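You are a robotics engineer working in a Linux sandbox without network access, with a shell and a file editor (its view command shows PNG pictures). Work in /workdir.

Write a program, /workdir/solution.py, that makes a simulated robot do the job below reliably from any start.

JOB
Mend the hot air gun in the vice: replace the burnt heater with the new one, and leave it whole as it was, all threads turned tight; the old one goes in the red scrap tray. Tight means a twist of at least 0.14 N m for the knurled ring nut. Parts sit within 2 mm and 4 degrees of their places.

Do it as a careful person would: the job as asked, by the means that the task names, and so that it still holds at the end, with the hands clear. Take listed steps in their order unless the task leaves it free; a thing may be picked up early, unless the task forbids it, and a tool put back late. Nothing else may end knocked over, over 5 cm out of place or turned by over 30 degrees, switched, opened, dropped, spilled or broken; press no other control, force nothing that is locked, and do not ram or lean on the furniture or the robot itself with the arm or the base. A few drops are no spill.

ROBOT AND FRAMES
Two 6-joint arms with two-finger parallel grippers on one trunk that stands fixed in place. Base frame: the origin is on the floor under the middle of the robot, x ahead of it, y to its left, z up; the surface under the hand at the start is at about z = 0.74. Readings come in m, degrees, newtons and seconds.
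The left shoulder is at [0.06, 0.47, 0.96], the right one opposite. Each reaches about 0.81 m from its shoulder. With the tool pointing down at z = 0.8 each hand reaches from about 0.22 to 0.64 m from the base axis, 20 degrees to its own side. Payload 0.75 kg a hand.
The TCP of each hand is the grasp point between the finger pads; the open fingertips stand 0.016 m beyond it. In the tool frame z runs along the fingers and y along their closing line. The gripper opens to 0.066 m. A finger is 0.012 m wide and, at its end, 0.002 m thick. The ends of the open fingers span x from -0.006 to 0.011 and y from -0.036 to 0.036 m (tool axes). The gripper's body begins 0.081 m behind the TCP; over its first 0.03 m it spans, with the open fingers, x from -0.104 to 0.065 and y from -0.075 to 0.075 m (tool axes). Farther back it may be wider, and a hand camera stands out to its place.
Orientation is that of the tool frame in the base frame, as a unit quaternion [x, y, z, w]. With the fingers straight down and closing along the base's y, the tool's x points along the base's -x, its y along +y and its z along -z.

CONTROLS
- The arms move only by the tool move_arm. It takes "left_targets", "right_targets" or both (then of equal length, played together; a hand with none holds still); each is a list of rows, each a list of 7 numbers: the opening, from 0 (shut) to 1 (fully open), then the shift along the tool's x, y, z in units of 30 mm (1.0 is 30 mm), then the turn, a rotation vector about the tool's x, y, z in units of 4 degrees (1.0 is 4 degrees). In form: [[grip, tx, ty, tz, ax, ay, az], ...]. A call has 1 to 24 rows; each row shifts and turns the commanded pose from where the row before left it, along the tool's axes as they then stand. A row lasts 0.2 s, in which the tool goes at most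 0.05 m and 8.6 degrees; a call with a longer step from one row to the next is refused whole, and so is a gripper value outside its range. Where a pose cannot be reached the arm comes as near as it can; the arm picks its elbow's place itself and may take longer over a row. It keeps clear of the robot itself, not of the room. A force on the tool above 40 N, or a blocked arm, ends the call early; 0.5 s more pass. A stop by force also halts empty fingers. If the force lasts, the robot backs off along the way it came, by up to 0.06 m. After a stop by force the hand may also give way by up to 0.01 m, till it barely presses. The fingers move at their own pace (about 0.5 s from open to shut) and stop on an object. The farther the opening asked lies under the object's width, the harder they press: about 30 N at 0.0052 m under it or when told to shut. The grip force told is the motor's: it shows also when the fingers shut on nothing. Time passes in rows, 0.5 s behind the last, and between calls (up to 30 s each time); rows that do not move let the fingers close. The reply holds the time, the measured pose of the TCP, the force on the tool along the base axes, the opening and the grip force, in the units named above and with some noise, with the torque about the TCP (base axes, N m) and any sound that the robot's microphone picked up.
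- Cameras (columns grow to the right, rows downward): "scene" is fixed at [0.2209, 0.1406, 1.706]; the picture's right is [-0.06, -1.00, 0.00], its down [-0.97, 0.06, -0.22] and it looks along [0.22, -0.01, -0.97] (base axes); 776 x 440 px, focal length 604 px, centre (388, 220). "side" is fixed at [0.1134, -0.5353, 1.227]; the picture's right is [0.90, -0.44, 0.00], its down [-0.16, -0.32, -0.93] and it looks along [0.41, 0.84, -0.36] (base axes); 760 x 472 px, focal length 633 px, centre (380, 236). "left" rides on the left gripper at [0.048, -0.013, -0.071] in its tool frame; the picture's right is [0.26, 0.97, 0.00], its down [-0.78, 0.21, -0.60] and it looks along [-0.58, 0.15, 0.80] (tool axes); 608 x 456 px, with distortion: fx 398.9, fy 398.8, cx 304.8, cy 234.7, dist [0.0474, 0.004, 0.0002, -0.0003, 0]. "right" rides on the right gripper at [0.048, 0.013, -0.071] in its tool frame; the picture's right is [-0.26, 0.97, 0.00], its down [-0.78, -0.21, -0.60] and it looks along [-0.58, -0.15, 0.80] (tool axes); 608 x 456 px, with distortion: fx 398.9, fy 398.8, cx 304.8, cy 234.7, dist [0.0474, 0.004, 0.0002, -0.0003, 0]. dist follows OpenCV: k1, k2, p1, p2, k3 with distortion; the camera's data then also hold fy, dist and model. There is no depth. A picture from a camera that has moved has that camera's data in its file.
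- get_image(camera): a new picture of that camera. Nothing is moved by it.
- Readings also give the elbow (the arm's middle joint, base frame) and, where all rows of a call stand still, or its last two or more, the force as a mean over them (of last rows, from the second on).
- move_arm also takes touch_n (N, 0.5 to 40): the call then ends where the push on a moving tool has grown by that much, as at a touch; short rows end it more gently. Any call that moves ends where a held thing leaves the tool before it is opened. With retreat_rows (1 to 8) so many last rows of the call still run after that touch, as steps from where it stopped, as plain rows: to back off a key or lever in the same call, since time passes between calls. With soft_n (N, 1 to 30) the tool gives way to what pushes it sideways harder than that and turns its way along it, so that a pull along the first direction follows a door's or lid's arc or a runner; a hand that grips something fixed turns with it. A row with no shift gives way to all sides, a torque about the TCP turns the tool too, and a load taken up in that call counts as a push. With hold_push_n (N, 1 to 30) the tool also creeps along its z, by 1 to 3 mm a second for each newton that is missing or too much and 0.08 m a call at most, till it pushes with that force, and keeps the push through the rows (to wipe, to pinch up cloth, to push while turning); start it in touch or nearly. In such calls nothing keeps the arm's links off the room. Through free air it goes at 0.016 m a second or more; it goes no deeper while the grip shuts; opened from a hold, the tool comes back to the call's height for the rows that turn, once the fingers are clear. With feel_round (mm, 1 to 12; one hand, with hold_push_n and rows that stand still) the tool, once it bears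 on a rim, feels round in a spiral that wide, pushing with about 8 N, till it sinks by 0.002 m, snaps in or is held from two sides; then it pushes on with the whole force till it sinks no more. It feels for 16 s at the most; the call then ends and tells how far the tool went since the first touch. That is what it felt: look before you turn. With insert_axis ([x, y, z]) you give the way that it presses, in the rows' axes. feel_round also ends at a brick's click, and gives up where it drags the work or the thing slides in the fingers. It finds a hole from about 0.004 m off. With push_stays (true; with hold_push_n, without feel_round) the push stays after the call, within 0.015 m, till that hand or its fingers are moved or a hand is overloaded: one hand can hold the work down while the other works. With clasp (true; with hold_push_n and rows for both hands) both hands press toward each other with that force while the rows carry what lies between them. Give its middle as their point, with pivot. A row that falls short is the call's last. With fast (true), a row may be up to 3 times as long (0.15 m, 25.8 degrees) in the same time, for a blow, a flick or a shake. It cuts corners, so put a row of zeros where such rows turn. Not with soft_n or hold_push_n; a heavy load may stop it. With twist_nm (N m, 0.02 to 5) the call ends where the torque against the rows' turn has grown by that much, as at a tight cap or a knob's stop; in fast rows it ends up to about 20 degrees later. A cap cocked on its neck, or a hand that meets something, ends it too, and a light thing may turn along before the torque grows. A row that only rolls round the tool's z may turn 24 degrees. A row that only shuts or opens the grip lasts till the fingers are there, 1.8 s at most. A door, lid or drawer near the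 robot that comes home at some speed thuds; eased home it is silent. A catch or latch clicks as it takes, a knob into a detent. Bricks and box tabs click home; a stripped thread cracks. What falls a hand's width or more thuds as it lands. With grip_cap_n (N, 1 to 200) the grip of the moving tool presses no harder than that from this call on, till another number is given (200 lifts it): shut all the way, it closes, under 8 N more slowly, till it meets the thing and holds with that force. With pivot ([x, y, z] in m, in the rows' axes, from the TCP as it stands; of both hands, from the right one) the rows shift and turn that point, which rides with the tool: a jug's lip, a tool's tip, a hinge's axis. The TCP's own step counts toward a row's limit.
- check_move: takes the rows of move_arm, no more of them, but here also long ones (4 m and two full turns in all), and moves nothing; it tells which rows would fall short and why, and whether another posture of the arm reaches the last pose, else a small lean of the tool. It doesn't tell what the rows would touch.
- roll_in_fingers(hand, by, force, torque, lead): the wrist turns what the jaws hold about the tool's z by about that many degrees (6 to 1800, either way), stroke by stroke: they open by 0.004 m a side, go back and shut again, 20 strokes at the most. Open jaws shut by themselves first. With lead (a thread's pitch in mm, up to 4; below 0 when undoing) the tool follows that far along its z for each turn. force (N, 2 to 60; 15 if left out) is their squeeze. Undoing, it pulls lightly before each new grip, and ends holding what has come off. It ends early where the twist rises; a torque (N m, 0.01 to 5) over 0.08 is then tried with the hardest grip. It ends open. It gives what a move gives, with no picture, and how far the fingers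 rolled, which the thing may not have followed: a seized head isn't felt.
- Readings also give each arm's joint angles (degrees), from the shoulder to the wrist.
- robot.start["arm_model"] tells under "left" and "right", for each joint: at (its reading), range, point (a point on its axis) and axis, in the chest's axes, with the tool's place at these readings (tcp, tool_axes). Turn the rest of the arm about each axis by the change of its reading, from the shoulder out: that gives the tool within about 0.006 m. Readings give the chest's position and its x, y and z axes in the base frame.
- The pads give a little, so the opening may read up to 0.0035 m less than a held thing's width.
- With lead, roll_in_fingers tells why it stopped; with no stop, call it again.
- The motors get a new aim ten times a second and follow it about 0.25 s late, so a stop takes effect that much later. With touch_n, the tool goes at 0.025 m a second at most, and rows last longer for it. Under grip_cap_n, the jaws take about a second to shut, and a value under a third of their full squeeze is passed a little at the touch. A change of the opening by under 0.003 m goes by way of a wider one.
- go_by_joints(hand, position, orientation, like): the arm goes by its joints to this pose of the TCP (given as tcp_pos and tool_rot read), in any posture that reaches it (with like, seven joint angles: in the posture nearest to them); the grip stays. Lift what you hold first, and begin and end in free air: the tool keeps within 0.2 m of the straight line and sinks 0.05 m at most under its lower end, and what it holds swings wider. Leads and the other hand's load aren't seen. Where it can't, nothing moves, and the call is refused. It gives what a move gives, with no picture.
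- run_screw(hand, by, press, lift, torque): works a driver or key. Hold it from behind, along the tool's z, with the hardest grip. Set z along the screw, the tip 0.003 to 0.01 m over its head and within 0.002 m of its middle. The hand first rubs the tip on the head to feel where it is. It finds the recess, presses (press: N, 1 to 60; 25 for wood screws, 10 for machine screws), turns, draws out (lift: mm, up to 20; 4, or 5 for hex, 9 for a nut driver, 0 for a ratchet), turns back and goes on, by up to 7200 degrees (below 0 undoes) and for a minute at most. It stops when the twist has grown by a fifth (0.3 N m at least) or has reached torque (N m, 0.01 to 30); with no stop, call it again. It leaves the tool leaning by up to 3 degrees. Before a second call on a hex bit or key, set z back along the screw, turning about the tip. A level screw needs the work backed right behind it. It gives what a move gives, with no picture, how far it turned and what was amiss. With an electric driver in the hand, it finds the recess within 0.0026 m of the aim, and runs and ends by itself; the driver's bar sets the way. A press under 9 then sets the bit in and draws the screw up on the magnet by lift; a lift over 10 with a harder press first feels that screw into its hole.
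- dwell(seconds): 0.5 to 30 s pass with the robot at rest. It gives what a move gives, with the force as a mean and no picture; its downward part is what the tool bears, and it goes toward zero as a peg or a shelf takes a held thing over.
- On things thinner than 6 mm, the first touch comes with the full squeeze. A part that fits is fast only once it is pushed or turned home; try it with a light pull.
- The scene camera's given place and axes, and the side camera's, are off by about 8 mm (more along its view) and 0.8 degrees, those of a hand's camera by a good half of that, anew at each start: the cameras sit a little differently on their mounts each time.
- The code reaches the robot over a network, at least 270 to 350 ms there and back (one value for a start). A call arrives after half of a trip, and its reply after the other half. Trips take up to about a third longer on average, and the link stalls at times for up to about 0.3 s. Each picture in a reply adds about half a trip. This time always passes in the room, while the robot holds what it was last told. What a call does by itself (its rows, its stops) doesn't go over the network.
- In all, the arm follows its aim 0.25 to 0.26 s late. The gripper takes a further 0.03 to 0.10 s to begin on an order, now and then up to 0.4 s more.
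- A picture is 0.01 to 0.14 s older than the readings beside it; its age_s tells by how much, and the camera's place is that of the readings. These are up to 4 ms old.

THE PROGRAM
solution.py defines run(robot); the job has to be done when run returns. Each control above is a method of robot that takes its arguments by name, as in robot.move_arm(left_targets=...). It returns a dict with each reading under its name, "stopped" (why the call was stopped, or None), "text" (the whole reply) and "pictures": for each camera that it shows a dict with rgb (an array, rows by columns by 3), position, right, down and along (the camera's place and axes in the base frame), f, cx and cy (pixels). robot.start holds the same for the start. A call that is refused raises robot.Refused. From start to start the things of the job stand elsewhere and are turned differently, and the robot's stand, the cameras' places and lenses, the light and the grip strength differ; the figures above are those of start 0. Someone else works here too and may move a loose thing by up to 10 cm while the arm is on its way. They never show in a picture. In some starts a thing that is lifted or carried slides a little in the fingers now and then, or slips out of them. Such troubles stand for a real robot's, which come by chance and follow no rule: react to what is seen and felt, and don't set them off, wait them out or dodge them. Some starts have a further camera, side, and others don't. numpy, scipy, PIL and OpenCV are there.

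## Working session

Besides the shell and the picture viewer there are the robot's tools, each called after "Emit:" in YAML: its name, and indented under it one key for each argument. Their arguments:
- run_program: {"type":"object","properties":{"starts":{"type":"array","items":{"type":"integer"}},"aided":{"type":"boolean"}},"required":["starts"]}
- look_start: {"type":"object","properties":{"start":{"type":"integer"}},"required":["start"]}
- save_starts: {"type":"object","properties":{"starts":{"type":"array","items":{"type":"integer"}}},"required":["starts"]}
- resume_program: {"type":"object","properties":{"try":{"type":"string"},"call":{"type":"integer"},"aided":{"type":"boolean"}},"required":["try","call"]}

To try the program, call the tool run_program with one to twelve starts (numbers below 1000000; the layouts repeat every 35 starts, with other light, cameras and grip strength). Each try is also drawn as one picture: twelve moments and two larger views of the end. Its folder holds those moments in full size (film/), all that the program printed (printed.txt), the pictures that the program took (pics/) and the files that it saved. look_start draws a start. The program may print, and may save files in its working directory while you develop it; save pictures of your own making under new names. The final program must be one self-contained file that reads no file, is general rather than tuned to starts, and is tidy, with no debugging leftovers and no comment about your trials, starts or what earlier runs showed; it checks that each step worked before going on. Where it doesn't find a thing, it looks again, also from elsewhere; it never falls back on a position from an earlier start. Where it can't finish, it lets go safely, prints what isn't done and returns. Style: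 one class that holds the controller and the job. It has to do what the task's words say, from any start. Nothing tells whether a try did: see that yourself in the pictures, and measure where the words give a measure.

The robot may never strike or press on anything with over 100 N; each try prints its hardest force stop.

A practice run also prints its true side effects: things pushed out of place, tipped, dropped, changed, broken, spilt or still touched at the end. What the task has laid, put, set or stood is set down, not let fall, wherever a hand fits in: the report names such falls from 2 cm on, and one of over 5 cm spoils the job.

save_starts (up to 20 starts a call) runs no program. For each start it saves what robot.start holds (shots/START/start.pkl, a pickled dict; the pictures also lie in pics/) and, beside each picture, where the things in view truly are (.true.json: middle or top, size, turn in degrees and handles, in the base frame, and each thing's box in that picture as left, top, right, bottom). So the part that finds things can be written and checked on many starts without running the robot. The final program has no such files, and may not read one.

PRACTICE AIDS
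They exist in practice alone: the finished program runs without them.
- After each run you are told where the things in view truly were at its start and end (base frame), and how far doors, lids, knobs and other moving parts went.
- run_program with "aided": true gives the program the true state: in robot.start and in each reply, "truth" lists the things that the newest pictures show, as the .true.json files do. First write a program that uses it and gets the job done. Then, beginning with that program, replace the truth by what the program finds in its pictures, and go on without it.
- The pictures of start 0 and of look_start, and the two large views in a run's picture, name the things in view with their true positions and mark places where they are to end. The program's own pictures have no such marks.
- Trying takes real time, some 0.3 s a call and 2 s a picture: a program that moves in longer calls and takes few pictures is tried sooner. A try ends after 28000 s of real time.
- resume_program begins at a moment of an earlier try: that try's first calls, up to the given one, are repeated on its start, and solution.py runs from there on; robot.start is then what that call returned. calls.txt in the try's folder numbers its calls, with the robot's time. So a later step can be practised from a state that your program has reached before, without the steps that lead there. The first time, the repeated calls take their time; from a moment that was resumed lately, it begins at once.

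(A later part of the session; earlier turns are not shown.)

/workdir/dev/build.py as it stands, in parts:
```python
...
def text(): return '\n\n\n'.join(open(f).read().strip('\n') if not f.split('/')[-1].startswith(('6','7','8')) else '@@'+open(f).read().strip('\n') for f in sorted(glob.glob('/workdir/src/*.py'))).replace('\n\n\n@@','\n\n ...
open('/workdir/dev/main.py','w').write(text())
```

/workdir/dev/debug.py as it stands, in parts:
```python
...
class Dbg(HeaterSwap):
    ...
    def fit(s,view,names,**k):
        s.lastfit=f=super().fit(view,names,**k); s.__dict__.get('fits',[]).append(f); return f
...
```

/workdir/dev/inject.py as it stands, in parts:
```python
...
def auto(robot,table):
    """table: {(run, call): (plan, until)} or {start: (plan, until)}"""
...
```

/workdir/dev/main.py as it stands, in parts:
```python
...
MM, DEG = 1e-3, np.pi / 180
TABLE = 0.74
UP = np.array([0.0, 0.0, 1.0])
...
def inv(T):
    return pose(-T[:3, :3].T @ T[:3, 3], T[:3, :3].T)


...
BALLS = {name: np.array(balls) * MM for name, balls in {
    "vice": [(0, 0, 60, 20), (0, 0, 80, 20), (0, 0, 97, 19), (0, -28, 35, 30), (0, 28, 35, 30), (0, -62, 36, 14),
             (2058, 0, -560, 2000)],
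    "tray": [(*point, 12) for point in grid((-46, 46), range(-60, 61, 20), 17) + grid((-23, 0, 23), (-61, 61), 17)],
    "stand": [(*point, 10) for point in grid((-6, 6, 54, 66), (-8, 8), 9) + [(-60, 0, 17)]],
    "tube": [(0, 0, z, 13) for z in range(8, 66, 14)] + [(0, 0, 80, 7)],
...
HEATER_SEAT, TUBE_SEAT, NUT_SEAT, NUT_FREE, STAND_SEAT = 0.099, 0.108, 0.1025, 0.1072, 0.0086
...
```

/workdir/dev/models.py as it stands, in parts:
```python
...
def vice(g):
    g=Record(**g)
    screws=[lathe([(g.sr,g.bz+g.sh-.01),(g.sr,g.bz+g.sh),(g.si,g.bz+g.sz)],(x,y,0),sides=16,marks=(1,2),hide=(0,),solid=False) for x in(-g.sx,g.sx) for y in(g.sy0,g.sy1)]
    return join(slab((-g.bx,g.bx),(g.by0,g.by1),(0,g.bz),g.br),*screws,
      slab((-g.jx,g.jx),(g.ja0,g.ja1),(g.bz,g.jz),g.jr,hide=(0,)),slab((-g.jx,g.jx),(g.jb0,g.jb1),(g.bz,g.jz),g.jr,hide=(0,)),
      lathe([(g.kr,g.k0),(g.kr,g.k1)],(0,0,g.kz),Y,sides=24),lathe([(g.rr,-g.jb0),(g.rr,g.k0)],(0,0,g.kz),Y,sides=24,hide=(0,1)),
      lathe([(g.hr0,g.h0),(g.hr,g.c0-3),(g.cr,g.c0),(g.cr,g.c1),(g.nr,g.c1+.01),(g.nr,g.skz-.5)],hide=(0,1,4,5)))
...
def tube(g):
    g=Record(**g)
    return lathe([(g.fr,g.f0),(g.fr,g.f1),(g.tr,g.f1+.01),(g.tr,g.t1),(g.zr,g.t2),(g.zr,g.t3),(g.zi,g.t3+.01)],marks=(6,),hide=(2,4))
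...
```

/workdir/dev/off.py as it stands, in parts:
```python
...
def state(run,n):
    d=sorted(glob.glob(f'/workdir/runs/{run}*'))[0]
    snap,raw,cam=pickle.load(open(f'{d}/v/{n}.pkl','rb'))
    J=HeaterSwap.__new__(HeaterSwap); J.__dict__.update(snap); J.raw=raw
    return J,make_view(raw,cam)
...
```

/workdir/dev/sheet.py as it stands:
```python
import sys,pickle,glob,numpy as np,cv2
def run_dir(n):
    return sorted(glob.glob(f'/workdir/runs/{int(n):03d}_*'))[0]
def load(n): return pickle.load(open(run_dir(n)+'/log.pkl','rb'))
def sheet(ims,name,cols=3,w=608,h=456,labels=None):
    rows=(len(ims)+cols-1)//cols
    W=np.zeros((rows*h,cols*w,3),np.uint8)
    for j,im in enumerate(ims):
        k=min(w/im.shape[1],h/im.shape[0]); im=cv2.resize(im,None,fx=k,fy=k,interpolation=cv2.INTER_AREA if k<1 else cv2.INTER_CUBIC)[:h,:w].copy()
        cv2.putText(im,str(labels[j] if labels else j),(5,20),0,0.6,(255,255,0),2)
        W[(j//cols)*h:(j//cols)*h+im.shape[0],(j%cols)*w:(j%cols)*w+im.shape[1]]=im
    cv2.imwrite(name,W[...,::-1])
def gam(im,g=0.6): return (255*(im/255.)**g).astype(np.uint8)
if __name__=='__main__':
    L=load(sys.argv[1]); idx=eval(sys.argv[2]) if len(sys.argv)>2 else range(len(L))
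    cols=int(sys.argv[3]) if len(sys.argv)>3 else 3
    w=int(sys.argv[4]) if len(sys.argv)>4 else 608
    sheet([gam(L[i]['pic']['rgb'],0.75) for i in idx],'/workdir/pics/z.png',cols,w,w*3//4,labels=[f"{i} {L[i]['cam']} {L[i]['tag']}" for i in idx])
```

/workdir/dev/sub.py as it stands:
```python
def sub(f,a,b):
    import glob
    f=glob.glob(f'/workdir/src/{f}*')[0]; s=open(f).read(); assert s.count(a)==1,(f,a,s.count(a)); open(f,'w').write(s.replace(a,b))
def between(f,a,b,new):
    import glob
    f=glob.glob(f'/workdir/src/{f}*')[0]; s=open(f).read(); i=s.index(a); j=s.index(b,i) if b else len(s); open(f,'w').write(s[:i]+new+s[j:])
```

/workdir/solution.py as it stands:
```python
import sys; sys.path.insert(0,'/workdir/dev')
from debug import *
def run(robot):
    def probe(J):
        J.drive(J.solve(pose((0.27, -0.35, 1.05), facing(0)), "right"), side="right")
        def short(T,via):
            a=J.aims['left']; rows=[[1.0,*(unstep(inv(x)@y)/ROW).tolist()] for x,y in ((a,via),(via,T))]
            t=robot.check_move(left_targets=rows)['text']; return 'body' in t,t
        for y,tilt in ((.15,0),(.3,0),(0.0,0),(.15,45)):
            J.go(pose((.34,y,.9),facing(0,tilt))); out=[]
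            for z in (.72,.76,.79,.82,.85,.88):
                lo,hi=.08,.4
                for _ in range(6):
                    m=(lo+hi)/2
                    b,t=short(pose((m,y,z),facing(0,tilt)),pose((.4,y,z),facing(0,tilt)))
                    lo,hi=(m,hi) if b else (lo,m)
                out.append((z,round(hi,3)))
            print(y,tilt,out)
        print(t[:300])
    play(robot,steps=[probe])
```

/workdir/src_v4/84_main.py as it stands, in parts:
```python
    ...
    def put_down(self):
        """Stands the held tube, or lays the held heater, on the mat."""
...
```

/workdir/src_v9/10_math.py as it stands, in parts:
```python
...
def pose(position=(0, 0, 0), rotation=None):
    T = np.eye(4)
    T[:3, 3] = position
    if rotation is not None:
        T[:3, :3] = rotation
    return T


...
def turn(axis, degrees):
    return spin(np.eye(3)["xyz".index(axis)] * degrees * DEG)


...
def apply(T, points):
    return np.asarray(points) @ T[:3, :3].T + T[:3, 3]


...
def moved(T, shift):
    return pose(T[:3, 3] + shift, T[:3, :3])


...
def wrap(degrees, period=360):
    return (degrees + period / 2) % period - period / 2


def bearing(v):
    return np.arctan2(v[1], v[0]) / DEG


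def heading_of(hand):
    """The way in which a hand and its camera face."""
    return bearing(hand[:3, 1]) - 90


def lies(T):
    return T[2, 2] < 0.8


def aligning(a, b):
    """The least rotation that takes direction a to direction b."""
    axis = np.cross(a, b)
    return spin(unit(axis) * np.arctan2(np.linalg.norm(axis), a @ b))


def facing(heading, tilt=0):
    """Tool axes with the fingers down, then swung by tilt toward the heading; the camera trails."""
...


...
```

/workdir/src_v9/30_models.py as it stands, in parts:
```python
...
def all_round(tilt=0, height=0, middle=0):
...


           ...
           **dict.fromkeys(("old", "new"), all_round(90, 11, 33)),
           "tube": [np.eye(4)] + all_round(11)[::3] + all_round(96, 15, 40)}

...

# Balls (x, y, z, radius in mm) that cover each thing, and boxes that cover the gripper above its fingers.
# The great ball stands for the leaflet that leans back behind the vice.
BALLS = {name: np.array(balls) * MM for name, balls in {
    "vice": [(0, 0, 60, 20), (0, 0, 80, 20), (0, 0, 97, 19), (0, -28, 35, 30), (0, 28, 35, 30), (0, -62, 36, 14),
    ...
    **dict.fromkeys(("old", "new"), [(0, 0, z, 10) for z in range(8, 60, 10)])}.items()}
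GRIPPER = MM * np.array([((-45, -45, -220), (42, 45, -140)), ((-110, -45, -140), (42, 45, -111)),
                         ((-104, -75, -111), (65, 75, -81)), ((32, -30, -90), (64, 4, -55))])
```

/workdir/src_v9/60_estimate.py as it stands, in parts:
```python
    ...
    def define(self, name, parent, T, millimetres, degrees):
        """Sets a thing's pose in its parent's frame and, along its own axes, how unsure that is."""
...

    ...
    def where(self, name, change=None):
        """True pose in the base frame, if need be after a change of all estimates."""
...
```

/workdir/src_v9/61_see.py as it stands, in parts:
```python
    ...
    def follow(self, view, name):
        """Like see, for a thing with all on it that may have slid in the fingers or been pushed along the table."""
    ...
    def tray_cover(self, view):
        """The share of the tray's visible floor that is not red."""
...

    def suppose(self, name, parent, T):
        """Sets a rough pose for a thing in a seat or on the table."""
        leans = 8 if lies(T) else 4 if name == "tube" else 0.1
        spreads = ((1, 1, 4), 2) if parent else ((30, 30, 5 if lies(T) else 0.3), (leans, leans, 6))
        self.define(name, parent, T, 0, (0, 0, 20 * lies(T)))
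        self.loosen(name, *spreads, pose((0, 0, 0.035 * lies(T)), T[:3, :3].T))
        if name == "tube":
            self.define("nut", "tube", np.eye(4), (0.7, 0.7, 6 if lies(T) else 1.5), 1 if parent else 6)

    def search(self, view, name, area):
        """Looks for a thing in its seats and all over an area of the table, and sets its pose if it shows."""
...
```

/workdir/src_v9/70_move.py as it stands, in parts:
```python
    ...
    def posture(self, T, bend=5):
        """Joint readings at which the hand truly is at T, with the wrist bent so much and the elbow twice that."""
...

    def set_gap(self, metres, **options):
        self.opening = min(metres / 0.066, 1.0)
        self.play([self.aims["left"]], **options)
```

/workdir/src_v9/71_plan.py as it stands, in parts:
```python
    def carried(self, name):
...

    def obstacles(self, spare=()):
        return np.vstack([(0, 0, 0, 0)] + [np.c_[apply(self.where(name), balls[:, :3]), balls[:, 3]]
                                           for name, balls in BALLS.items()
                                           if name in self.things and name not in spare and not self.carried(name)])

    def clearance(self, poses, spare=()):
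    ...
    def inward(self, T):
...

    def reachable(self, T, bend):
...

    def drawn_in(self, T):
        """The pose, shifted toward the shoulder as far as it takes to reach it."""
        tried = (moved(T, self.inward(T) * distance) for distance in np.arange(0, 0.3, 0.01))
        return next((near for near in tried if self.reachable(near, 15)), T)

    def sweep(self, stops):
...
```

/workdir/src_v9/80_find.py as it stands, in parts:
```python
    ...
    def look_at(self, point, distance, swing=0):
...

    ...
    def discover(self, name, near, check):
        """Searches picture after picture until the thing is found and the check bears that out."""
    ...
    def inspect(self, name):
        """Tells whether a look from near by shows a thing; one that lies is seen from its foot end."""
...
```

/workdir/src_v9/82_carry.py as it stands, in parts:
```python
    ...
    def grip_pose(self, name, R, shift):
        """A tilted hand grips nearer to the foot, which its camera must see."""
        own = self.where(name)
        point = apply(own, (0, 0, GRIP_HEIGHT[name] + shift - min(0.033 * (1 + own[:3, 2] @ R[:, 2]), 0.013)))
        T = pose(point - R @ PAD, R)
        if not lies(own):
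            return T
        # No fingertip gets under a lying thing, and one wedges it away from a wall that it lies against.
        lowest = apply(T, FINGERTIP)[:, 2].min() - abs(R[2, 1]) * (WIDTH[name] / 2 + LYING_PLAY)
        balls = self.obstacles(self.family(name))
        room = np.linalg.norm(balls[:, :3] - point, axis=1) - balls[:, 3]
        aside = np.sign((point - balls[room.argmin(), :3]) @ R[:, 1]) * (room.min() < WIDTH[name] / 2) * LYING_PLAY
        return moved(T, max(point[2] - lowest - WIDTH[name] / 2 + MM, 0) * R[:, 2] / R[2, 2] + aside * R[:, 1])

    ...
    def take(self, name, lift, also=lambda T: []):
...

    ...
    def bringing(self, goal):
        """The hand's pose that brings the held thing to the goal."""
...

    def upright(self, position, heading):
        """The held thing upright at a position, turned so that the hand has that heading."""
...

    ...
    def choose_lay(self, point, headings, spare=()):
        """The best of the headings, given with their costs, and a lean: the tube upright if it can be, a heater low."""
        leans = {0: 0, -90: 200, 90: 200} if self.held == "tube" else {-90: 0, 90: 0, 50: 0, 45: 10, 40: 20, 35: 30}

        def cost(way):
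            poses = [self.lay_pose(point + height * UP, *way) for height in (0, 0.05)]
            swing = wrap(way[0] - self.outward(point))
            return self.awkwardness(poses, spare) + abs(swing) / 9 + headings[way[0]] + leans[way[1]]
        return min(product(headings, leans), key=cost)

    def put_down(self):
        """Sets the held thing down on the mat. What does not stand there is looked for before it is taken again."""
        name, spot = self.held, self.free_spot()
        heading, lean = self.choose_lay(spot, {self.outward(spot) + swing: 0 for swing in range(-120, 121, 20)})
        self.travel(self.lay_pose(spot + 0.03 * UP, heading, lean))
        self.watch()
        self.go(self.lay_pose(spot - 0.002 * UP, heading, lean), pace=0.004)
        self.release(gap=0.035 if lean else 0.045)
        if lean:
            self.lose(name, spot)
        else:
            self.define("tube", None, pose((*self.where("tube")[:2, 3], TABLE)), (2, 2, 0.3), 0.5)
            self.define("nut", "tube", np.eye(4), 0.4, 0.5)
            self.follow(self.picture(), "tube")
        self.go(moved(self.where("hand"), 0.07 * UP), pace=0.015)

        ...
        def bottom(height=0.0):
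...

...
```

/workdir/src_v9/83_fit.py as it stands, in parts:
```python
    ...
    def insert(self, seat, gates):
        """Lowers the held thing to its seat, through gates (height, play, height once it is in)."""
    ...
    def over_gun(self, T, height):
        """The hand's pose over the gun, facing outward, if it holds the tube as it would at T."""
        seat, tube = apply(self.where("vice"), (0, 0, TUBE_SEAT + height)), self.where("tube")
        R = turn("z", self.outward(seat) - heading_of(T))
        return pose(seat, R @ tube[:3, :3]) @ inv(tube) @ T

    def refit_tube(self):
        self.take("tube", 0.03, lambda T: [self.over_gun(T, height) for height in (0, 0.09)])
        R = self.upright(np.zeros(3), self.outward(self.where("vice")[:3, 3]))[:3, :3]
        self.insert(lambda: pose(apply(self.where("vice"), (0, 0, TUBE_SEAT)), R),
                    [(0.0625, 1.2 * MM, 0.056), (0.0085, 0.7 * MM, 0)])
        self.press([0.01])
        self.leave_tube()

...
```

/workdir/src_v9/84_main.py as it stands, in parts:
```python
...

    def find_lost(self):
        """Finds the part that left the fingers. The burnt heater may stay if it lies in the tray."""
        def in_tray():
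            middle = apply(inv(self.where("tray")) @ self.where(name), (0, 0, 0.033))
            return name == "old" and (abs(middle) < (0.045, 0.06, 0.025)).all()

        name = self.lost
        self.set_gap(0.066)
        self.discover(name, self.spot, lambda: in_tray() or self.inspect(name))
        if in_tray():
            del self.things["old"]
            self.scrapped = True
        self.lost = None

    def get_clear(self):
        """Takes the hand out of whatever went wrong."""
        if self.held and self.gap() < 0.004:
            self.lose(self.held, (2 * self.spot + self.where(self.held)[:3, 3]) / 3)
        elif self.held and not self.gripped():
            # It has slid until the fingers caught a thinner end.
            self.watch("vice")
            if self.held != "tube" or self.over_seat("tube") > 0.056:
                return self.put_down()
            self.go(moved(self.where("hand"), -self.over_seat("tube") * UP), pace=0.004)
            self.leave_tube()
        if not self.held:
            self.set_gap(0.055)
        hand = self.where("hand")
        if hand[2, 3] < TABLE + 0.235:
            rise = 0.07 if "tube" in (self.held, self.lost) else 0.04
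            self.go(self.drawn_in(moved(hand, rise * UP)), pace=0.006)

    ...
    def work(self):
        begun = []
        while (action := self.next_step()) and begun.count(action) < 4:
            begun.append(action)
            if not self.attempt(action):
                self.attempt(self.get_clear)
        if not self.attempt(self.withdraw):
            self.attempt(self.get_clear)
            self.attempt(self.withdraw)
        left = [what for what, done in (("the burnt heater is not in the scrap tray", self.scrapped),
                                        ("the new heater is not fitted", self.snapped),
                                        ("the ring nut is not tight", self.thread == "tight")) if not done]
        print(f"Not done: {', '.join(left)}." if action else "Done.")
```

```bash
cd /workdir; cat > /tmp/e1.py <<'E'
import sys; sys.path.insert(0,'/workdir/dev')
from sub import *
sub('70','''    def set_gap(self''','''    def set_gap(self''')
sub('71','''        return np.vstack([(0, 0, 0, 0)] + [np.c_[apply(self.where(name), balls[:, :3]), balls[:, 3]]
                                           for name, balls in BALLS.items()
                                           if name in self.things and name not in spare and not self.carried(name)])
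''','''        standing = [name for name in BALLS if name in self.things and name not in spare and not self.carried(name)]
        return np.vstack([PLINTH] + [np.c_[apply(self.where(name), BALLS[name][:, :3]), BALLS[name][:, 3]]
                                     for name in standing])
''')
sub('71','''        """The pose, shifted toward the shoulder as far as it takes to reach it."""
        tried = (moved(T, self.inward(T) * distance) for distance in np.arange(0, 0.3, 0.01))
        return next((near for near in tried if self.reachable(near, 15)), T)
''','''        """The pose, shifted toward the shoulder as far as it takes to reach it with a bent elbow."""
        tried = (moved(T, self.inward(T) * distance) for distance in np.arange(0, 0.3, 0.01))
        return next((near for near in tried if (q := self.posture(near)) is not None and q[2] > 30 * DEG), T)
''')
sub('30','''# Balls (x, y, z, radius in mm) that cover each thing, and boxes that cover the gripper above its fingers.
# The great ball stands for the leaflet that leans back behind the vice.
''','''# Balls (x, y, z, radius in mm) that cover each thing and the front edge of the robot's plinth, and boxes that cover
# the gripper above its fingers. The great ball stands for the leaflet that leans back behind the vice.
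''')
sub('30','''GRIPPER = MM''','''PLINTH = MM * np.array([(125, y, 785, 40) for y in range(-200, 561, 40)])
GRIPPER = MM''')
sub('30','''all_round(11)[::3]''','''all_round(13, 2)[::3]''')
sub('61','''        leans = 8 if lies(T) else 4 if name == "tube" else 0.1
        spreads = ((1, 1, 4), 2) if parent else ((30, 30, 5 if lies(T) else 0.3), (leans, leans, 6))
''','''        rises, leans = (5, 8) if lies(T) else (1, 4) if name == "tube" else (0.3, 0.1)
        spreads = ((1, 1, 4), 2) if parent else ((30, 30, rises), (leans, leans, 6))
''')
sub('61','''            self.define("nut", "tube", np.eye(4), (0.7, 0.7, 6 if lies(T) else 1.5), 1 if parent else 6)
''','''            rest = np.eye(4) if parent or lies(T) else inv(T) @ pose((*T[:2, 3], TABLE))
            self.define("nut", "tube", rest, (0.7, 0.7, 6 if lies(T) else 1.5), 1 if parent else 6)
''')
sub('82','''        own = self.where(name)
        if not lies(own):
            tilts = (*range(0, 44, 4), *range(44, 61, 2))
            return [(tilt + abs(swing) / 4 + 4 * shift, facing(self.outward(own[:3, 3]) + swing, tilt), shift * MM)
                    for swing, tilt, shift in product(range(-60, 61, 10), tilts, (0, 5))]
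        axis = own[:3, 2]
        ahead = aligning(UP, axis) @ facing(bearing(axis))
''','''        own = self.where(name)
        axis, outward = own[:3, 2], self.outward(own[:3, 3])
        if not lies(own):
            tilts, lean = (*range(0, 44, 4), *range(44, 61, 2)), aligning(UP, axis)
            return [(tilt + abs(swing) / 4 + 4 * shift, lean @ facing(outward + swing, tilt), shift * MM)
                    for swing, tilt, shift in product(range(-60, 61, 10), tilts, (0, 5))]
        ahead = aligning(UP, axis) @ facing(bearing(axis))
''')
sub('82','''            swing = wrap(way[0] - self.outward(point))
''','''            swing = wrap(way[0] + 180 * (self.held == "new" and way[1] < 0) - self.outward(point))
''')
sub('82','''        """The best of the headings, given with their costs, and a lean: the tube upright if it can be, a heater low."""
''','''        """The best of the headings, given with their costs, and a lean.

        The tube stands if it can. A heater is laid low, the new one with its foot outward, to be taken up again.
        """
''')
sub('82','''for swing in range(-120, 121, 20)})''','''for swing in range(-160, 161, 20)})''')
sub('82','''        self.set_gap(0.066)
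        view = self.look_at(bottom(), 0.24)
        if self.follow(view, "tray") and self.tray_cover(view) > 0.03:
            self.lost, self.scrapped = None, True
''','')
sub('83','''        R = turn("z", self.outward(seat) - heading_of(T))
''','''        level = aligning(tube[:3, 2], UP)
        R = turn("z", self.outward(seat) - heading_of(level @ T[:3])) @ level
''')
sub('83','''        self.take("tube", 0.03, lambda T: [self.over_gun(T, height) for height in (0, 0.09)])
        R = self.upright(np.zeros(3), self.outward(self.where("vice")[:3, 3]))[:3, :3]
        self.insert(lambda: pose(apply(self.where("vice"), (0, 0, TUBE_SEAT)), R),
                    [(0.0625, 1.2 * MM, 0.056), (0.0085, 0.7 * MM, 0)])
''','''        def seat(height=0.0):
            return pose(apply(self.where("vice"), (0, 0, TUBE_SEAT + height)), R)

        self.take("tube", 0.03, lambda T: [self.over_gun(T, height) for height in (0, 0.09)])
        for swing in (0, 20, -20, 40, -40):
            R = self.upright(np.zeros(3), self.outward(self.where("vice")[:3, 3]) + swing)[:3, :3]
            if all(self.reachable(self.bringing(seat(height)), 5) for height in (0, 0.0875)):
                break
        else:
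            return self.put_down()
        self.insert(seat, [(0.0625, 1.2 * MM, 0.056), (0.0085, 0.7 * MM, 0)])
''')
between('84','''    def find_lost(self):''','''    def get_clear''','''    def tray_is_filled(self):
        view = self.look_at(self.where("tray")[:3, 3], 0.24)
        return self.follow(view, "tray") and self.tray_cover(view) > 0.03

    def find_lost(self):
        """Finds the part that left the fingers. The burnt heater may stay if it lies in the tray."""
        def in_tray():
            middle = apply(inv(self.where("tray")) @ self.where(name), (0, 0, 0.033))
            return name == "old" and (abs(middle) < (0.045, 0.06, 0.025)).all()

        name = self.lost
        self.set_gap(0.066)
        if name == "old" and self.tray_is_filled():
            self.scrapped = True
        else:
            self.discover(name, self.spot, lambda: in_tray() or self.inspect(name))
            if in_tray():
                del self.things["old"]
                self.scrapped = True
        self.lost = None

''')
sub('84','begun.count(action) < 4','begun.count(action) < 7')
E
cat dev/sub.py; python3 /tmp/e1.py; python3 dev/build.py; sed -n '/def find_lost/,/def get_clear/p' src/84_main.py; grep -nE "search" runs/044_start31/log.txt | cut -c1-140
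```

```text
def sub(f,a,b):
    import glob
    f=glob.glob(f'/workdir/src/{f}*')[0]; s=open(f).read(); assert s.count(a)==1,(f,a,s.count(a)); open(f,'w').write(s.replace(a,b))
def between(f,a,b,new):
    import glob
    f=glob.glob(f'/workdir/src/{f}*')[0]; s=open(f).read(); i=s.index(a); j=s.index(b,i) if b else len(s); open(f,'w').write(s[:i]+new+s[j:])
    def find_lost(self):
        """Finds the part that left the fingers. The burnt heater may stay if it lies in the tray."""
        def in_tray():
            middle = apply(inv(self.where("tray")) @ self.where(name), (0, 0, 0.033))
            return name == "old" and (abs(middle) < (0.045, 0.06, 0.025)).all()

        name = self.lost
        self.set_gap(0.066)
        if name == "old" and self.tray_is_filled():
            self.scrapped = True
        else:
            self.discover(name, self.spot, lambda: in_tray() or self.inspect(name))
            if in_tray():
                del self.things["old"]
                self.scrapped = True
        self.lost = None

    def get_clear(self):
3:3 search vice True [461.2 101.9 740.0] 
4:3 search stand True [482.6 -19.8 740.0] 
5:3 search tray True [474.5 272.0 740.0] tray[9.5 -3.0 -0.0]y-1 t0.0/0
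148:151 search tube False  
152:155 search tube False  
155:157 search tube False  
158:159 search tube False  
163:163 search tube False  
166:165 search tube False  
169:167 search tube False  
174:171 search tube False  
177:173 search tube False  
182:177 search tube True [342.9 186.9 740.0] tube[3.1 -3.4 -2.3] t14.1/15
```

```bash
cd /workdir; cat > /tmp/t.py <<'E'
import sys; sys.path.insert(0,'/workdir/dev')
from off import *
for n in (151,155,157,159,163,165,167,171,173,177):
    J,v=state('044_start31',n); J.follow(v,'vice')
    ok=J.search(v,'tube',[(0.28,0.40),(0.13,0.25)])
    if ok:
        T=J.where('tube'); print(n,ok,T[:3,3]*1000,np.degrees(np.arccos(T[2,2])),round(J.fit(v,['tube','nut']).score,2))
    else: print(n,False)
E
time python3 /tmp/t.py
```

```text
151 False
155 True [341.9 188.8 741.8] 13.774448835264204 0.67
157 False
159 False
163 False
165 True [342.7 189.7 741.9] 14.081684726569685 0.69
167 False
171 False
173 False
177 True [342.4 188.4 742. ] 13.922376807099868 0.69
real	0m16.337s
user	0m24.925s
sys	0m0.103s
```

```bash
cd /workdir; ls runs/044_start20; cat runs/044_start20/solution.py 2>/dev/null | head -20; grep -h INJECT runs/044_*/log.txt
```

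```text
calls.txt
ck_0.pkl
ck_105.pkl
ck_110.pkl
ck_139.pkl
ck_144.pkl
ck_162.pkl
ck_168.pkl
ck_181.pkl
ck_21.pkl
ck_53.pkl
ck_70.pkl
ck_90.pkl
film
film.png
log.txt
moves.pkl
pics
printed.txt
solution.py
v
import sys; sys.path.insert(0,'/workdir/dev')
from inject import auto
def run(robot): auto(robot,{
 1:([('park_tube',1,.6)],['scrap_old']),
 6:([('scrap_old',1,.35)],['fit_new']),
 13:([('scrap_old',1,.9)],['fit_new']),
 20:([('fit_new',1,.3)],['refit_tube']),
 23:([('fit_new',0,.9)],['refit_tube']),
 25:([('refit_tube',1,.5)],['tighten_nut']),
 30:([('scrap_old','tray',(-.07,.06,-20)),('refit_tube','tube',(.0,-.09,0))],['tighten_nut']),
 31:([('refit_tube',0,.9)],['tighten_nut']),
 })
64   INJECT drop row 7 of 13
85   INJECT drop row 19 of 22
102   INJECT drop row 2 of 9
104   INJECT drop row 10 of 13
145   INJECT drop row 5 of 11
72   INJECT shift tray
153   INJECT shift tube
145   INJECT drop row 10 of 13
81   INJECT drop row 8 of 23
```

```bash
cd /workdir; cat > solution.py <<'E'
import sys; sys.path.insert(0,'/workdir/dev')
from inject import auto
def run(robot): auto(robot,{
 20:([('fit_new',1,.3)],['refit_tube']),
 31:([('refit_tube',0,.9)],[]),
 13:([('scrap_old',1,.9)],['fit_new']),
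 12:([('refit_tube',0,.7)],[]),
 10:([('park_tube',2,.9)],[]),
 17:([('refit_tube',1,.15)],[]),
 5:([('fit_new',1,.6)],['refit_tube']),
 8:([('park_tube',0,.9)],[]),
 })
E
```

```text
(no output)
```

Emit:
run_program:
  starts: [20,31,13,12,10,17,5,8]
  aided: true

```text
start 20: the program ran to its end; ended at 377 s after 164 calls; force stops 0; side effects: none; picture: runs/046_start20/film.png
truly, at the start (base frame, m): steel heater tube middle [0.455, 0.105, 0.891], turned -90.0 degrees; new heater middle [0.395, -0.067, 0.782], turned -79.0 degrees; knurled ring nut middle [0.455, 0.105, 0.85], turned -90.0 degrees; scrap top [0.465, 0.275, 0.744], turned -87.0 degrees; earpiece middle [0.373, -0.163, 0.754], turned -95.0 degrees; heater stand middle [0.395, -0.067, 0.753], turned -79.0 degrees; wide camera middle [0.433, -0.163, 0.755], turned -98.0 degrees; main camera middle [0.373, -0.225, 0.755], turned -84.0 degrees; main board middle [0.433, -0.221, 0.754], turned -87.0 degrees; small parts board middle [0.445, -0.225, 0.746], turned -90.0 degrees; main board cover middle [0.505, -0.195, 0.752], turned -93.0 degrees; front camera middle [0.373, -0.283, 0.754], turned -86.0 degrees; copper shield can middle [0.433, -0.283, 0.752], turned -94.0 degrees; red scrap tray middle [0.465, 0.275, 0.754], turned -87.0 degrees; hot air gun leaflet middle [0.666, 0.123, 0.873], turned -90.0 degrees
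truly, at the end (base frame, m): steel heater tube middle [0.346, 0.186, 0.783], turned -90.0 degrees; new heater middle [0.366, 0.158, 0.749], turned -79.0 degrees; knurled ring nut middle [0.347, 0.186, 0.747], turned 99.0 degrees; burnt heater middle [0.462, 0.278, 0.753], turned -177.0 degrees; scrap top [0.465, 0.275, 0.744], turned -87.0 degrees; front camera middle [0.373, -0.283, 0.754], turned -86.0 degrees; red scrap tray middle [0.465, 0.275, 0.754], turned -87.0 degrees; main camera middle [0.373, -0.225, 0.755], turned -84.0 degrees; copper shield can middle [0.433, -0.283, 0.752], turned -94.0 degrees; main board middle [0.433, -0.221, 0.754], turned -87.0 degrees; earpiece middle [0.373, -0.163, 0.754], turned -95.0 degrees; empty phone frame middle [0.465, -0.45, 0.754], turned -90.0 degrees; small parts board middle [0.445, -0.225, 0.746], turned -90.0 degrees; vibration motor middle [0.505, -0.275, 0.754], turned -90.0 degrees; wide camera middle [0.433, -0.163, 0.755], turned -98.0 degrees; main board cover middle [0.505, -0.195, 0.752], turned -93.0 degrees
Trouble: the new heater has slipped.
Trouble: there is no way to reach the new heater.
Trouble: there is no way to reach the new heater.
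Trouble: there is no way to reach the new heater.
Trouble: there is no way to reach the new heater.
Trouble: there is no way to reach the new heater.
Trouble: there is no way to reach the new heater.
Not done: the new heater is not fitted, the ring nut is not tight.

start 31: the program ran to its end; ended at 638 s after 278 calls; force stops 0; side effects: none; picture: runs/046_start31/film.png
truly, at the start (base frame, m): steel heater tube middle [0.455, 0.105, 0.891], turned -90.0 degrees; new heater middle [0.476, -0.017, 0.782], turned -85.0 degrees; knurled ring nut middle [0.455, 0.105, 0.85], turned -90.0 degrees; scrap top [0.465, 0.275, 0.744], turned -87.0 degrees; earpiece middle [0.373, -0.163, 0.754], turned -95.0 degrees; wide camera middle [0.433, -0.163, 0.755], turned -98.0 degrees; main camera middle [0.373, -0.225, 0.755], turned -84.0 degrees; heater stand middle [0.476, -0.017, 0.753], turned -85.0 degrees; main board middle [0.433, -0.221, 0.754], turned -87.0 degrees; front camera middle [0.373, -0.283, 0.754], turned -86.0 degrees; small parts board middle [0.445, -0.225, 0.746], turned -90.0 degrees; main board cover middle [0.505, -0.195, 0.752], turned -93.0 degrees; copper shield can middle [0.433, -0.283, 0.752], turned -94.0 degrees; red scrap tray middle [0.465, 0.275, 0.754], turned -87.0 degrees
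truly, at the end (base frame, m): steel heater tube middle [0.455, 0.105, 0.891], turned -91.0 degrees; new heater middle [0.455, 0.105, 0.871], turned -90.0 degrees; knurled ring nut middle [0.455, 0.105, 0.85], turned 92.0 degrees; burnt heater middle [0.461, 0.278, 0.753], turned -177.0 degrees; scrap top [0.465, 0.275, 0.744], turned -87.0 degrees; front camera middle [0.373, -0.283, 0.754], turned -86.0 degrees; main camera middle [0.373, -0.225, 0.755], turned -84.0 degrees; red scrap tray middle [0.465, 0.275, 0.754], turned -87.0 degrees; copper shield can middle [0.433, -0.283, 0.752], turned -94.0 degrees; main board middle [0.433, -0.221, 0.754], turned -87.0 degrees; earpiece middle [0.373, -0.163, 0.754], turned -95.0 degrees; empty phone frame middle [0.465, -0.45, 0.754], turned -90.0 degrees; small parts board middle [0.445, -0.225, 0.746], turned -90.0 degrees; vibration motor middle [0.505, -0.275, 0.754], turned -90.0 degrees; main board cover middle [0.505, -0.195, 0.752], turned -93.0 degrees
Trouble: stopped in row 8 (left hand): the held thing left the tool; the commanded pose is now the measured one.
Done.

start 13: the program ran to its end; ended at 219 s after 93 calls; force stops 0; side effects: hg burnt was dropped, not set down; picture: runs/046_start13/film.png
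truly, at the start (base frame, m): steel heater tube middle [0.455, 0.105, 0.891], turned -90.0 degrees; new heater middle [0.448, -0.049, 0.782], turned -85.0 degrees; knurled ring nut middle [0.455, 0.105, 0.85], turned -90.0 degrees; scrap top [0.465, 0.275, 0.744], turned -87.0 degrees; earpiece middle [0.373, -0.163, 0.754], turned -95.0 degrees; heater stand middle [0.448, -0.049, 0.753], turned -85.0 degrees; wide camera middle [0.433, -0.163, 0.755], turned -98.0 degrees; main camera middle [0.373, -0.225, 0.755], turned -84.0 degrees; main board middle [0.433, -0.221, 0.754], turned -87.0 degrees; small parts board middle [0.445, -0.225, 0.746], turned -90.0 degrees; front camera middle [0.373, -0.283, 0.754], turned -86.0 degrees; main board cover middle [0.505, -0.195, 0.752], turned -93.0 degrees; red scrap tray middle [0.465, 0.275, 0.754], turned -87.0 degrees; copper shield can middle [0.433, -0.283, 0.752], turned -94.0 degrees
truly, at the end (base frame, m): steel heater tube middle [0.347, 0.204, 0.783], turned -88.0 degrees; new heater middle [0.448, -0.049, 0.782], turned -85.0 degrees; knurled ring nut middle [0.346, 0.204, 0.747], turned 98.0 degrees; burnt heater middle [0.43, 0.294, 0.753], turned -178.0 degrees; scrap top [0.465, 0.275, 0.744], turned -87.0 degrees; front camera middle [0.373, -0.283, 0.754], turned -86.0 degrees; main camera middle [0.373, -0.225, 0.755], turned -84.0 degrees; red scrap tray middle [0.465, 0.275, 0.754], turned -87.0 degrees; copper shield can middle [0.433, -0.283, 0.752], turned -94.0 degrees; main board middle [0.433, -0.221, 0.754], turned -87.0 degrees; earpiece middle [0.373, -0.163, 0.754], turned -95.0 degrees; empty phone frame middle [0.465, -0.45, 0.754], turned -90.0 degrees; small parts board middle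 [0.445, -0.225, 0.746], turned -90.0 degrees; vibration motor middle [0.505, -0.275, 0.754], turned -90.0 degrees; wide camera middle [0.433, -0.163, 0.755], turned -98.0 degrees; main board cover middle [0.505, -0.195, 0.752], turned -93.0 degrees
Trouble: the burnt heater has slipped.
Done.

start 12: the program ran to its end; ended at 1596 s after 561 calls; force stops 0; side effects: none; picture: runs/046_start12/film.png
truly, at the start (base frame, m): steel heater tube middle [0.405, 0.105, 0.891], turned -90.0 degrees; new heater middle [0.312, -0.032, 0.782], turned -124.0 degrees; knurled ring nut middle [0.405, 0.105, 0.85], turned -90.0 degrees; scrap top [0.415, 0.275, 0.744], turned -87.0 degrees; heater stand middle [0.312, -0.032, 0.753], turned -124.0 degrees; earpiece middle [0.323, -0.163, 0.754], turned -95.0 degrees; wide camera middle [0.383, -0.163, 0.755], turned -98.0 degrees; main board middle [0.383, -0.221, 0.754], turned -87.0 degrees; main camera middle [0.323, -0.225, 0.755], turned -84.0 degrees; main board cover middle [0.455, -0.195, 0.752], turned -93.0 degrees; red scrap tray middle [0.415, 0.275, 0.754], turned -87.0 degrees; small parts board middle [0.395, -0.225, 0.746], turned -90.0 degrees; front camera middle [0.323, -0.283, 0.754], turned -86.0 degrees; copper shield can middle [0.383, -0.283, 0.752], turned -94.0 degrees; vibration motor middle [0.455, -0.275, 0.754], turned -90.0 degrees; hot air gun leaflet middle [0.653, 0.021, 0.873], turned -84.0 degrees
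truly, at the end (base frame, m): steel heater tube middle [0.298, 0.186, 0.756], turned 171.0 degrees; new heater middle [0.405, 0.105, 0.871], turned -89.0 degrees; knurled ring nut middle [0.3, 0.195, 0.758], turned -13.0 degrees; burnt heater middle [0.407, 0.275, 0.753], turned -179.0 degrees; scrap top [0.415, 0.275, 0.744], turned -87.0 degrees; front camera middle [0.323, -0.283, 0.754], turned -86.0 degrees; red scrap tray middle [0.415, 0.275, 0.754], turned -87.0 degrees; main camera middle [0.323, -0.225, 0.755], turned -84.0 degrees; copper shield can middle [0.383, -0.283, 0.752], turned -94.0 degrees; main board middle [0.383, -0.221, 0.754], turned -87.0 degrees; empty phone frame middle [0.415, -0.45, 0.754], turned -90.0 degrees; earpiece middle [0.323, -0.163, 0.754], turned -95.0 degrees; small parts board middle [0.395, -0.225, 0.746], turned -90.0 degrees; vibration motor middle [0.455, -0.275, 0.754], turned -90.0 degrees; wide camera middle [0.383, -0.163, 0.755], turned -98.0 degrees; main board cover middle [0.455, -0.195, 0.752], turned -93.0 degrees
Trouble: the heater tube has slipped.
Trouble: the heater tube was not found.
Trouble: the heater tube was not found.
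Trouble: the heater tube was not found.
Trouble: the heater tube was not found.
Trouble: the heater tube was not found.
Trouble: the heater tube was not found.
Not done: the ring nut is not tight.

start 10: the program ran to its end; ended at 567 s after 259 calls; force stops 1, the hardest at 46 N; side effects: none; picture: runs/046_start10/film.png
truly, at the start (base frame, m): steel heater tube middle [0.405, 0.105, 0.891], turned -90.0 degrees; new heater middle [0.325, -0.03, 0.782], turned -124.0 degrees; knurled ring nut middle [0.405, 0.105, 0.85], turned -90.0 degrees; scrap top [0.415, 0.275, 0.744], turned -87.0 degrees; heater stand middle [0.325, -0.03, 0.753], turned -124.0 degrees; wide camera middle [0.383, -0.163, 0.755], turned -98.0 degrees; earpiece middle [0.323, -0.163, 0.754], turned -95.0 degrees; main board middle [0.383, -0.221, 0.754], turned -87.0 degrees; main board cover middle [0.455, -0.195, 0.752], turned -93.0 degrees; main camera middle [0.323, -0.225, 0.755], turned -84.0 degrees; small parts board middle [0.395, -0.225, 0.746], turned -90.0 degrees; hot air gun leaflet middle [0.625, 0.136, 0.873], turned -94.0 degrees; front camera middle [0.323, -0.283, 0.754], turned -86.0 degrees; copper shield can middle [0.383, -0.283, 0.752], turned -94.0 degrees; vibration motor middle [0.455, -0.275, 0.754], turned -90.0 degrees; red scrap tray middle [0.415, 0.275, 0.754], turned -87.0 degrees
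truly, at the end (base frame, m): steel heater tube middle [0.404, 0.105, 0.891], turned -114.0 degrees; new heater middle [0.405, 0.105, 0.871], turned -90.0 degrees; knurled ring nut middle [0.405, 0.105, 0.85], turned 80.0 degrees; burnt heater middle [0.411, 0.28, 0.753], turned -177.0 degrees; scrap top [0.415, 0.275, 0.744], turned -87.0 degrees; front camera middle [0.323, -0.283, 0.754], turned -86.0 degrees; red scrap tray middle [0.415, 0.275, 0.754], turned -87.0 degrees; copper shield can middle [0.383, -0.283, 0.752], turned -94.0 degrees; main camera middle [0.323, -0.225, 0.755], turned -84.0 degrees; main board middle [0.383, -0.221, 0.754], turned -87.0 degrees; empty phone frame middle [0.415, -0.45, 0.754], turned -90.0 degrees; earpiece middle [0.323, -0.163, 0.754], turned -95.0 degrees; small parts board middle [0.395, -0.225, 0.746], turned -90.0 degrees; vibration motor middle [0.455, -0.275, 0.754], turned -90.0 degrees; wide camera middle [0.383, -0.163, 0.755], turned -98.0 degrees; main board cover middle [0.455, -0.195, 0.752], turned -93.0 degrees
Trouble: stopped in row 8 (left hand): the force on the tool passed its limit at 46 N (the readings are from after the stop); the commanded pose is now the measured one.
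Trouble: the heater tube has slipped.
Done.

start 17: the program ran to its end; ended at 702 s after 332 calls; force stops 0; side effects: none; picture: runs/046_start17/film.png
truly, at the start (base frame, m): steel heater tube middle [0.455, 0.105, 0.891], turned -90.0 degrees; new heater middle [0.56, -0.063, 0.782], turned -77.0 degrees; knurled ring nut middle [0.455, 0.105, 0.85], turned -90.0 degrees; scrap top [0.465, 0.275, 0.744], turned -87.0 degrees; earpiece middle [0.373, -0.163, 0.754], turned -95.0 degrees; wide camera middle [0.433, -0.163, 0.755], turned -98.0 degrees; main camera middle [0.373, -0.225, 0.755], turned -84.0 degrees; main board middle [0.433, -0.221, 0.754], turned -87.0 degrees; main board cover middle [0.505, -0.195, 0.752], turned -93.0 degrees; small parts board middle [0.445, -0.225, 0.746], turned -90.0 degrees; heater stand middle [0.56, -0.063, 0.753], turned -77.0 degrees; front camera middle [0.373, -0.283, 0.754], turned -86.0 degrees; copper shield can middle [0.433, -0.283, 0.752], turned -94.0 degrees; red scrap tray middle [0.465, 0.275, 0.754], turned -87.0 degrees
truly, at the end (base frame, m): steel heater tube middle [0.454, 0.105, 0.891], turned -85.0 degrees; new heater middle [0.455, 0.105, 0.871], turned -90.0 degrees; knurled ring nut middle [0.455, 0.105, 0.85], turned 103.0 degrees; burnt heater middle [0.46, 0.278, 0.753], turned -177.0 degrees; scrap top [0.465, 0.275, 0.744], turned -87.0 degrees; front camera middle [0.373, -0.283, 0.754], turned -86.0 degrees; main camera middle [0.373, -0.225, 0.755], turned -84.0 degrees; red scrap tray middle [0.465, 0.275, 0.754], turned -87.0 degrees; copper shield can middle [0.433, -0.283, 0.752], turned -94.0 degrees; main board middle [0.433, -0.221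, 0.754], turned -87.0 degrees; earpiece middle [0.373, -0.163, 0.754], turned -95.0 degrees; empty phone frame middle [0.465, -0.45, 0.754], turned -90.0 degrees; small parts board middle [0.445, -0.225, 0.746], turned -90.0 degrees; vibration motor middle [0.505, -0.275, 0.754], turned -90.0 degrees; wide camera middle [0.433, -0.163, 0.755], turned -98.0 degrees; main board cover middle [0.505, -0.195, 0.752], turned -93.0 degrees
Trouble: the heater tube has slipped.
Done.

start 5: the program ran to its end; ended at 2623 s after 1349 calls; force stops 0; side effects: none; picture: runs/046_start5/film.png
truly, at the start (base frame, m): steel heater tube middle [0.505, 0.155, 0.891], turned -90.0 degrees; new heater middle [0.47, 0.02, 0.782], turned -115.0 degrees; knurled ring nut middle [0.505, 0.155, 0.85], turned -90.0 degrees; scrap top [0.515, 0.325, 0.744], turned -87.0 degrees; earpiece middle [0.423, -0.113, 0.754], turned -95.0 degrees; heater stand middle [0.47, 0.02, 0.753], turned -115.0 degrees; main camera middle [0.423, -0.175, 0.755], turned -84.0 degrees; wide camera middle [0.483, -0.113, 0.755], turned -98.0 degrees; red scrap tray middle [0.515, 0.325, 0.754], turned -87.0 degrees; main board middle [0.483, -0.171, 0.754], turned -87.0 degrees; small parts board middle [0.495, -0.175, 0.746], turned -90.0 degrees; copper shield can middle [0.483, -0.233, 0.752], turned -94.0 degrees; main board cover middle [0.555, -0.145, 0.752], turned -93.0 degrees; vibration motor middle [0.555, -0.225, 0.754], turned -90.0 degrees
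truly, at the end (base frame, m): steel heater tube middle [0.396, 0.255, 0.783], turned -87.0 degrees; new heater middle [0.373, 0.152, 0.749], turned 86.0 degrees; knurled ring nut middle [0.395, 0.255, 0.747], turned 109.0 degrees; burnt heater middle [0.511, 0.335, 0.753], turned -176.0 degrees; scrap top [0.515, 0.325, 0.744], turned -87.0 degrees; red scrap tray middle [0.515, 0.325, 0.754], turned -87.0 degrees; front camera middle [0.423, -0.233, 0.754], turned -86.0 degrees; main camera middle [0.423, -0.175, 0.755], turned -84.0 degrees; copper shield can middle [0.483, -0.233, 0.752], turned -94.0 degrees; empty phone frame middle [0.515, -0.4, 0.754], turned -90.0 degrees; main board middle [0.483, -0.171, 0.754], turned -87.0 degrees; earpiece middle [0.423, -0.113, 0.754], turned -95.0 degrees; small parts board middle [0.495, -0.175, 0.746], turned -90.0 degrees; vibration motor middle [0.555, -0.225, 0.754], turned -90.0 degrees; wide camera middle [0.483, -0.113, 0.755], turned -98.0 degrees
Trouble: the new heater has slipped.
Trouble: the new heater did not go into its seat.
Trouble: the new heater did not go into its seat.
Trouble: the new heater did not go into its seat.
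Trouble: the new heater did not go into its seat.
Not done: the new heater is not fitted, the ring nut is not tight.

start 8: the program ran to its end; ended at 592 s after 281 calls; force stops 0; side effects: none; picture: runs/046_start8/film.png
truly, at the start (base frame, m): steel heater tube middle [0.455, 0.105, 0.891], turned -90.0 degrees; new heater middle [0.354, -0.021, 0.782], turned -90.0 degrees; knurled ring nut middle [0.455, 0.105, 0.85], turned -90.0 degrees; scrap top [0.465, 0.275, 0.744], turned -87.0 degrees; heater stand middle [0.354, -0.021, 0.753], turned -90.0 degrees; earpiece middle [0.373, -0.163, 0.754], turned -95.0 degrees; wide camera middle [0.433, -0.163, 0.755], turned -98.0 degrees; main camera middle [0.373, -0.225, 0.755], turned -84.0 degrees; main board middle [0.433, -0.221, 0.754], turned -87.0 degrees; red scrap tray middle [0.465, 0.275, 0.754], turned -87.0 degrees; small parts board middle [0.445, -0.225, 0.746], turned -90.0 degrees; front camera middle [0.373, -0.283, 0.754], turned -86.0 degrees; main board cover middle [0.505, -0.195, 0.752], turned -93.0 degrees
truly, at the end (base frame, m): steel heater tube middle [0.455, 0.105, 0.891], turned -126.0 degrees; new heater middle [0.455, 0.105, 0.871], turned -89.0 degrees; knurled ring nut middle [0.455, 0.105, 0.85], turned 75.0 degrees; burnt heater middle [0.464, 0.282, 0.753], turned -177.0 degrees; scrap top [0.465, 0.275, 0.744], turned -87.0 degrees; front camera middle [0.373, -0.283, 0.754], turned -86.0 degrees; red scrap tray middle [0.465, 0.275, 0.754], turned -87.0 degrees; main camera middle [0.373, -0.225, 0.755], turned -84.0 degrees; copper shield can middle [0.433, -0.283, 0.752], turned -94.0 degrees; main board middle [0.433, -0.221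, 0.754], turned -87.0 degrees; earpiece middle [0.373, -0.163, 0.754], turned -95.0 degrees; empty phone frame middle [0.465, -0.45, 0.754], turned -90.0 degrees; small parts board middle [0.445, -0.225, 0.746], turned -90.0 degrees; vibration motor middle [0.505, -0.275, 0.754], turned -90.0 degrees; wide camera middle [0.433, -0.163, 0.755], turned -98.0 degrees; main board cover middle [0.505, -0.195, 0.752], turned -93.0 degrees
Trouble: the heater tube has slipped.
Done.
```

```bash
cd /workdir; sed -n '/INJECT/,$p' runs/046_start20/log.txt | grep -vE "nudge" | sed 's/  */ /g' | cut -c1-150 | sed -n 15,45p; echo;  sed -n '/INJECT/,$p' runs/046_start12/log.txt | grep -E "search|====|TROUB|!!" | sed 's/  */ /g' | cut -c1-120 | head -24; echo; sed -n '/INJECT/,$p' runs/046_start5/log.txt | grep -E "search|====|TROUB|!!|grip" | sed 's/  */ /g' | cut -c1-120 | head -40
```

```text
124 go [428.4 125.8 889.5] h-40 t0 err [0.6 0.8 -0.7] 0.4 4s F [0.0 -0.3 0.8]
125 fol OK 0.75 n677 s1 vice:0.76 D[0.6 0.6 -0.4 -2.5 0.2 1.3] 
125 search new False 
126 go [292.9 208.9 872.4] h-44 t0 err [-0.4 0.3 -0.1] 0.2 5s F [-2.9 2.3 0.5]
127 fol OK 0.75 n341 s0 vice:0.76 D[0.5 0.6 -0.3 -2.6 0.2 1.5] 
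127 search new True [398.7 167.6 750.6] new[0.3 3.0 0.4]y56 t92.2/91
129 go [408.2 191.3 872.0] h-168 t0 err [0.0 0.4 -0.9] 0.2 8s F [-6.0 4.4 -1.2]
130 go [408.2 191.3 841.2] h-168 t0 err [-1.5 0.6 -1.0] 0.1 2s F [-5.4 3.7 0.0]
131 fol OK 0.75/0.75 n195 s1 new:0.77 D[0.6 0.5 -0.3 -2.4 0.2 1.5] new[0.1 2.6 -0.0]y87 t90.6/91 
131 see OK 0.76 n196 s0 new:0.78 D[0.6 0.5 -0.3 -2.5 0.2 1.6][-0.1 -0.4 -0.7] new[0.2 2.6 0.0]y89 t90.4/91 
131 ===== fit_new t 305.1
132 go [408.3 190.5 840.8] h-169 t0 err [0.6 0.6 -0.3] 0.3 4s F [-7.9 6.5 -0.4]
133 fol OK 0.76/0.76 n190 s0 new:0.77 D[0.7 0.5 -0.3 -2.4 0.2 1.6] new[0.2 2.7 0.0]y89 t90.4/91 
133 see OK 0.76 n190 s0 new:0.78 D[0.7 0.5 -0.3 -2.5 0.2 1.6][-0.1 -0.4 -0.7] new[0.2 2.7 0.0]y89 t90.3/91 
134 TROUBLE fit_new there is no way to reach the new heater 
136 go [409.3 189.9 880.7] h-169 t0 err [0.2 0.1 1.0] 0.1 3s F [-6.2 5.2 -0.6]
136 ===== fit_new t 316.9
137 go [408.3 190.5 840.7] h-169 t0 err [0.0 0.0 -0.9] 0.2 2s F [-6.9 4.3 -0.7]
138 fol OK 0.75/0.75 n192 s0 new:0.77 D[0.7 0.5 -0.3 -2.5 0.2 1.6] new[0.2 2.7 0.0]y89 t90.3/91 
138 see OK 0.75 n194 s0 new:0.76 D[0.7 0.5 -0.3 -2.5 0.2 1.6][-0.1 -0.4 -0.7] new[0.2 2.7 0.0]y89 t90.3/91 
139 TROUBLE fit_new there is no way to reach the new heater 
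141 go [408.8 190.0 880.3] h-169 t0 err [2.0 -1.3 2.4] 0.5 3s F [-2.9 3.0 -0.1]
141 ===== fit_new t 327.4
142 go [408.3 190.5 840.8] h-169 t0 err [0.5 -0.8 -0.8] 0.2 2s F [-1.0 0.2 0.0]
143 fol OK 0.76/0.76 n194 s0 new:0.78 D[0.6 0.5 -0.3 -2.5 0.2 1.6] new[0.2 2.7 0.0]y89 t90.3/91 
143 see OK 0.76 n193 s0 new:0.78 D[0.6 0.5 -0.3 -2.5 0.2 1.6][-0.1 -0.4 -0.7] new[0.2 2.7 0.0]y89 t90.3/91 
144 TROUBLE fit_new there is no way to reach the new heater 
146 go [408.0 189.9 880.0] h-169 t0 err [0.2 -0.4 1.8] 0.2 3s F [-6.6 5.6 -1.6]
146 ===== fit_new t 337.8
147 go [408.3 190.5 840.8] h-169 t0 err [0.1 0.0 0.2] 0.2 2s F [-6.3 5.0 -0.1]
148 fol OK 0.75/0.75 n192 s1 new:0.77 D[0.6 0.5 -0.3 -2.5 0.2 1.6] new[0.2 2.7 0.0]y89 t90.3/91 

246 TROUBLE refit_tube the heater tube has slipped 
253 ===== refit_tube t 631.2
257 search tube False 
261 search tube False 
263 search tube False 
266 search tube False 
268 search tube False 
270 search tube False 
272 search tube False 
274 search tube False 
278 search tube False 
281 search tube False 
283 search tube False 
287 search tube False 
291 search tube False 
293 search tube False 
295 search tube False 
297 search tube False 
299 search tube False 
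301 search tube False 
303 search tube False 
303 TROUBLE refit_tube the heater tube was not found 
304 ===== refit_tube t 787.4
308 search tube False 

107 !! None ['heard: thud']
107 TROUBLE fit_new the new heater has slipped 
109 ===== find_lost t 250.0
112 search new True [428.8 39.1 751.7] new[2.8 1.5 -6.6]y13 t97.5/100
114 ===== fit_new t 259.1
124 grip 0.0162 24.0
134 ===== find_lost t 308.1
137 search new True [389.1 130.8 749.0] new[0.3 2.7 -0.7]y-61 t91.3/91
140 ===== fit_new t 321.3
153 grip 0.0162 24.1
160 ===== find_lost t 377.9
164 search new True [404.0 151.0 750.0] new[0.2 3.2 0.2]y-60 t91.4/91
167 ===== fit_new t 396.8
180 grip 0.0162 23.7
490 TROUBLE fit_new the new heater did not go into its seat 
491 ===== fit_new t 1015.6
806 TROUBLE fit_new the new heater did not go into its seat 
807 ===== fit_new t 1595.8
1062 TROUBLE fit_new the new heater did not go into its seat 
1063 ===== fit_new t 2068.8
1338 TROUBLE fit_new the new heater did not go into its seat 
1339 ===== fit_new t 2592.4
```

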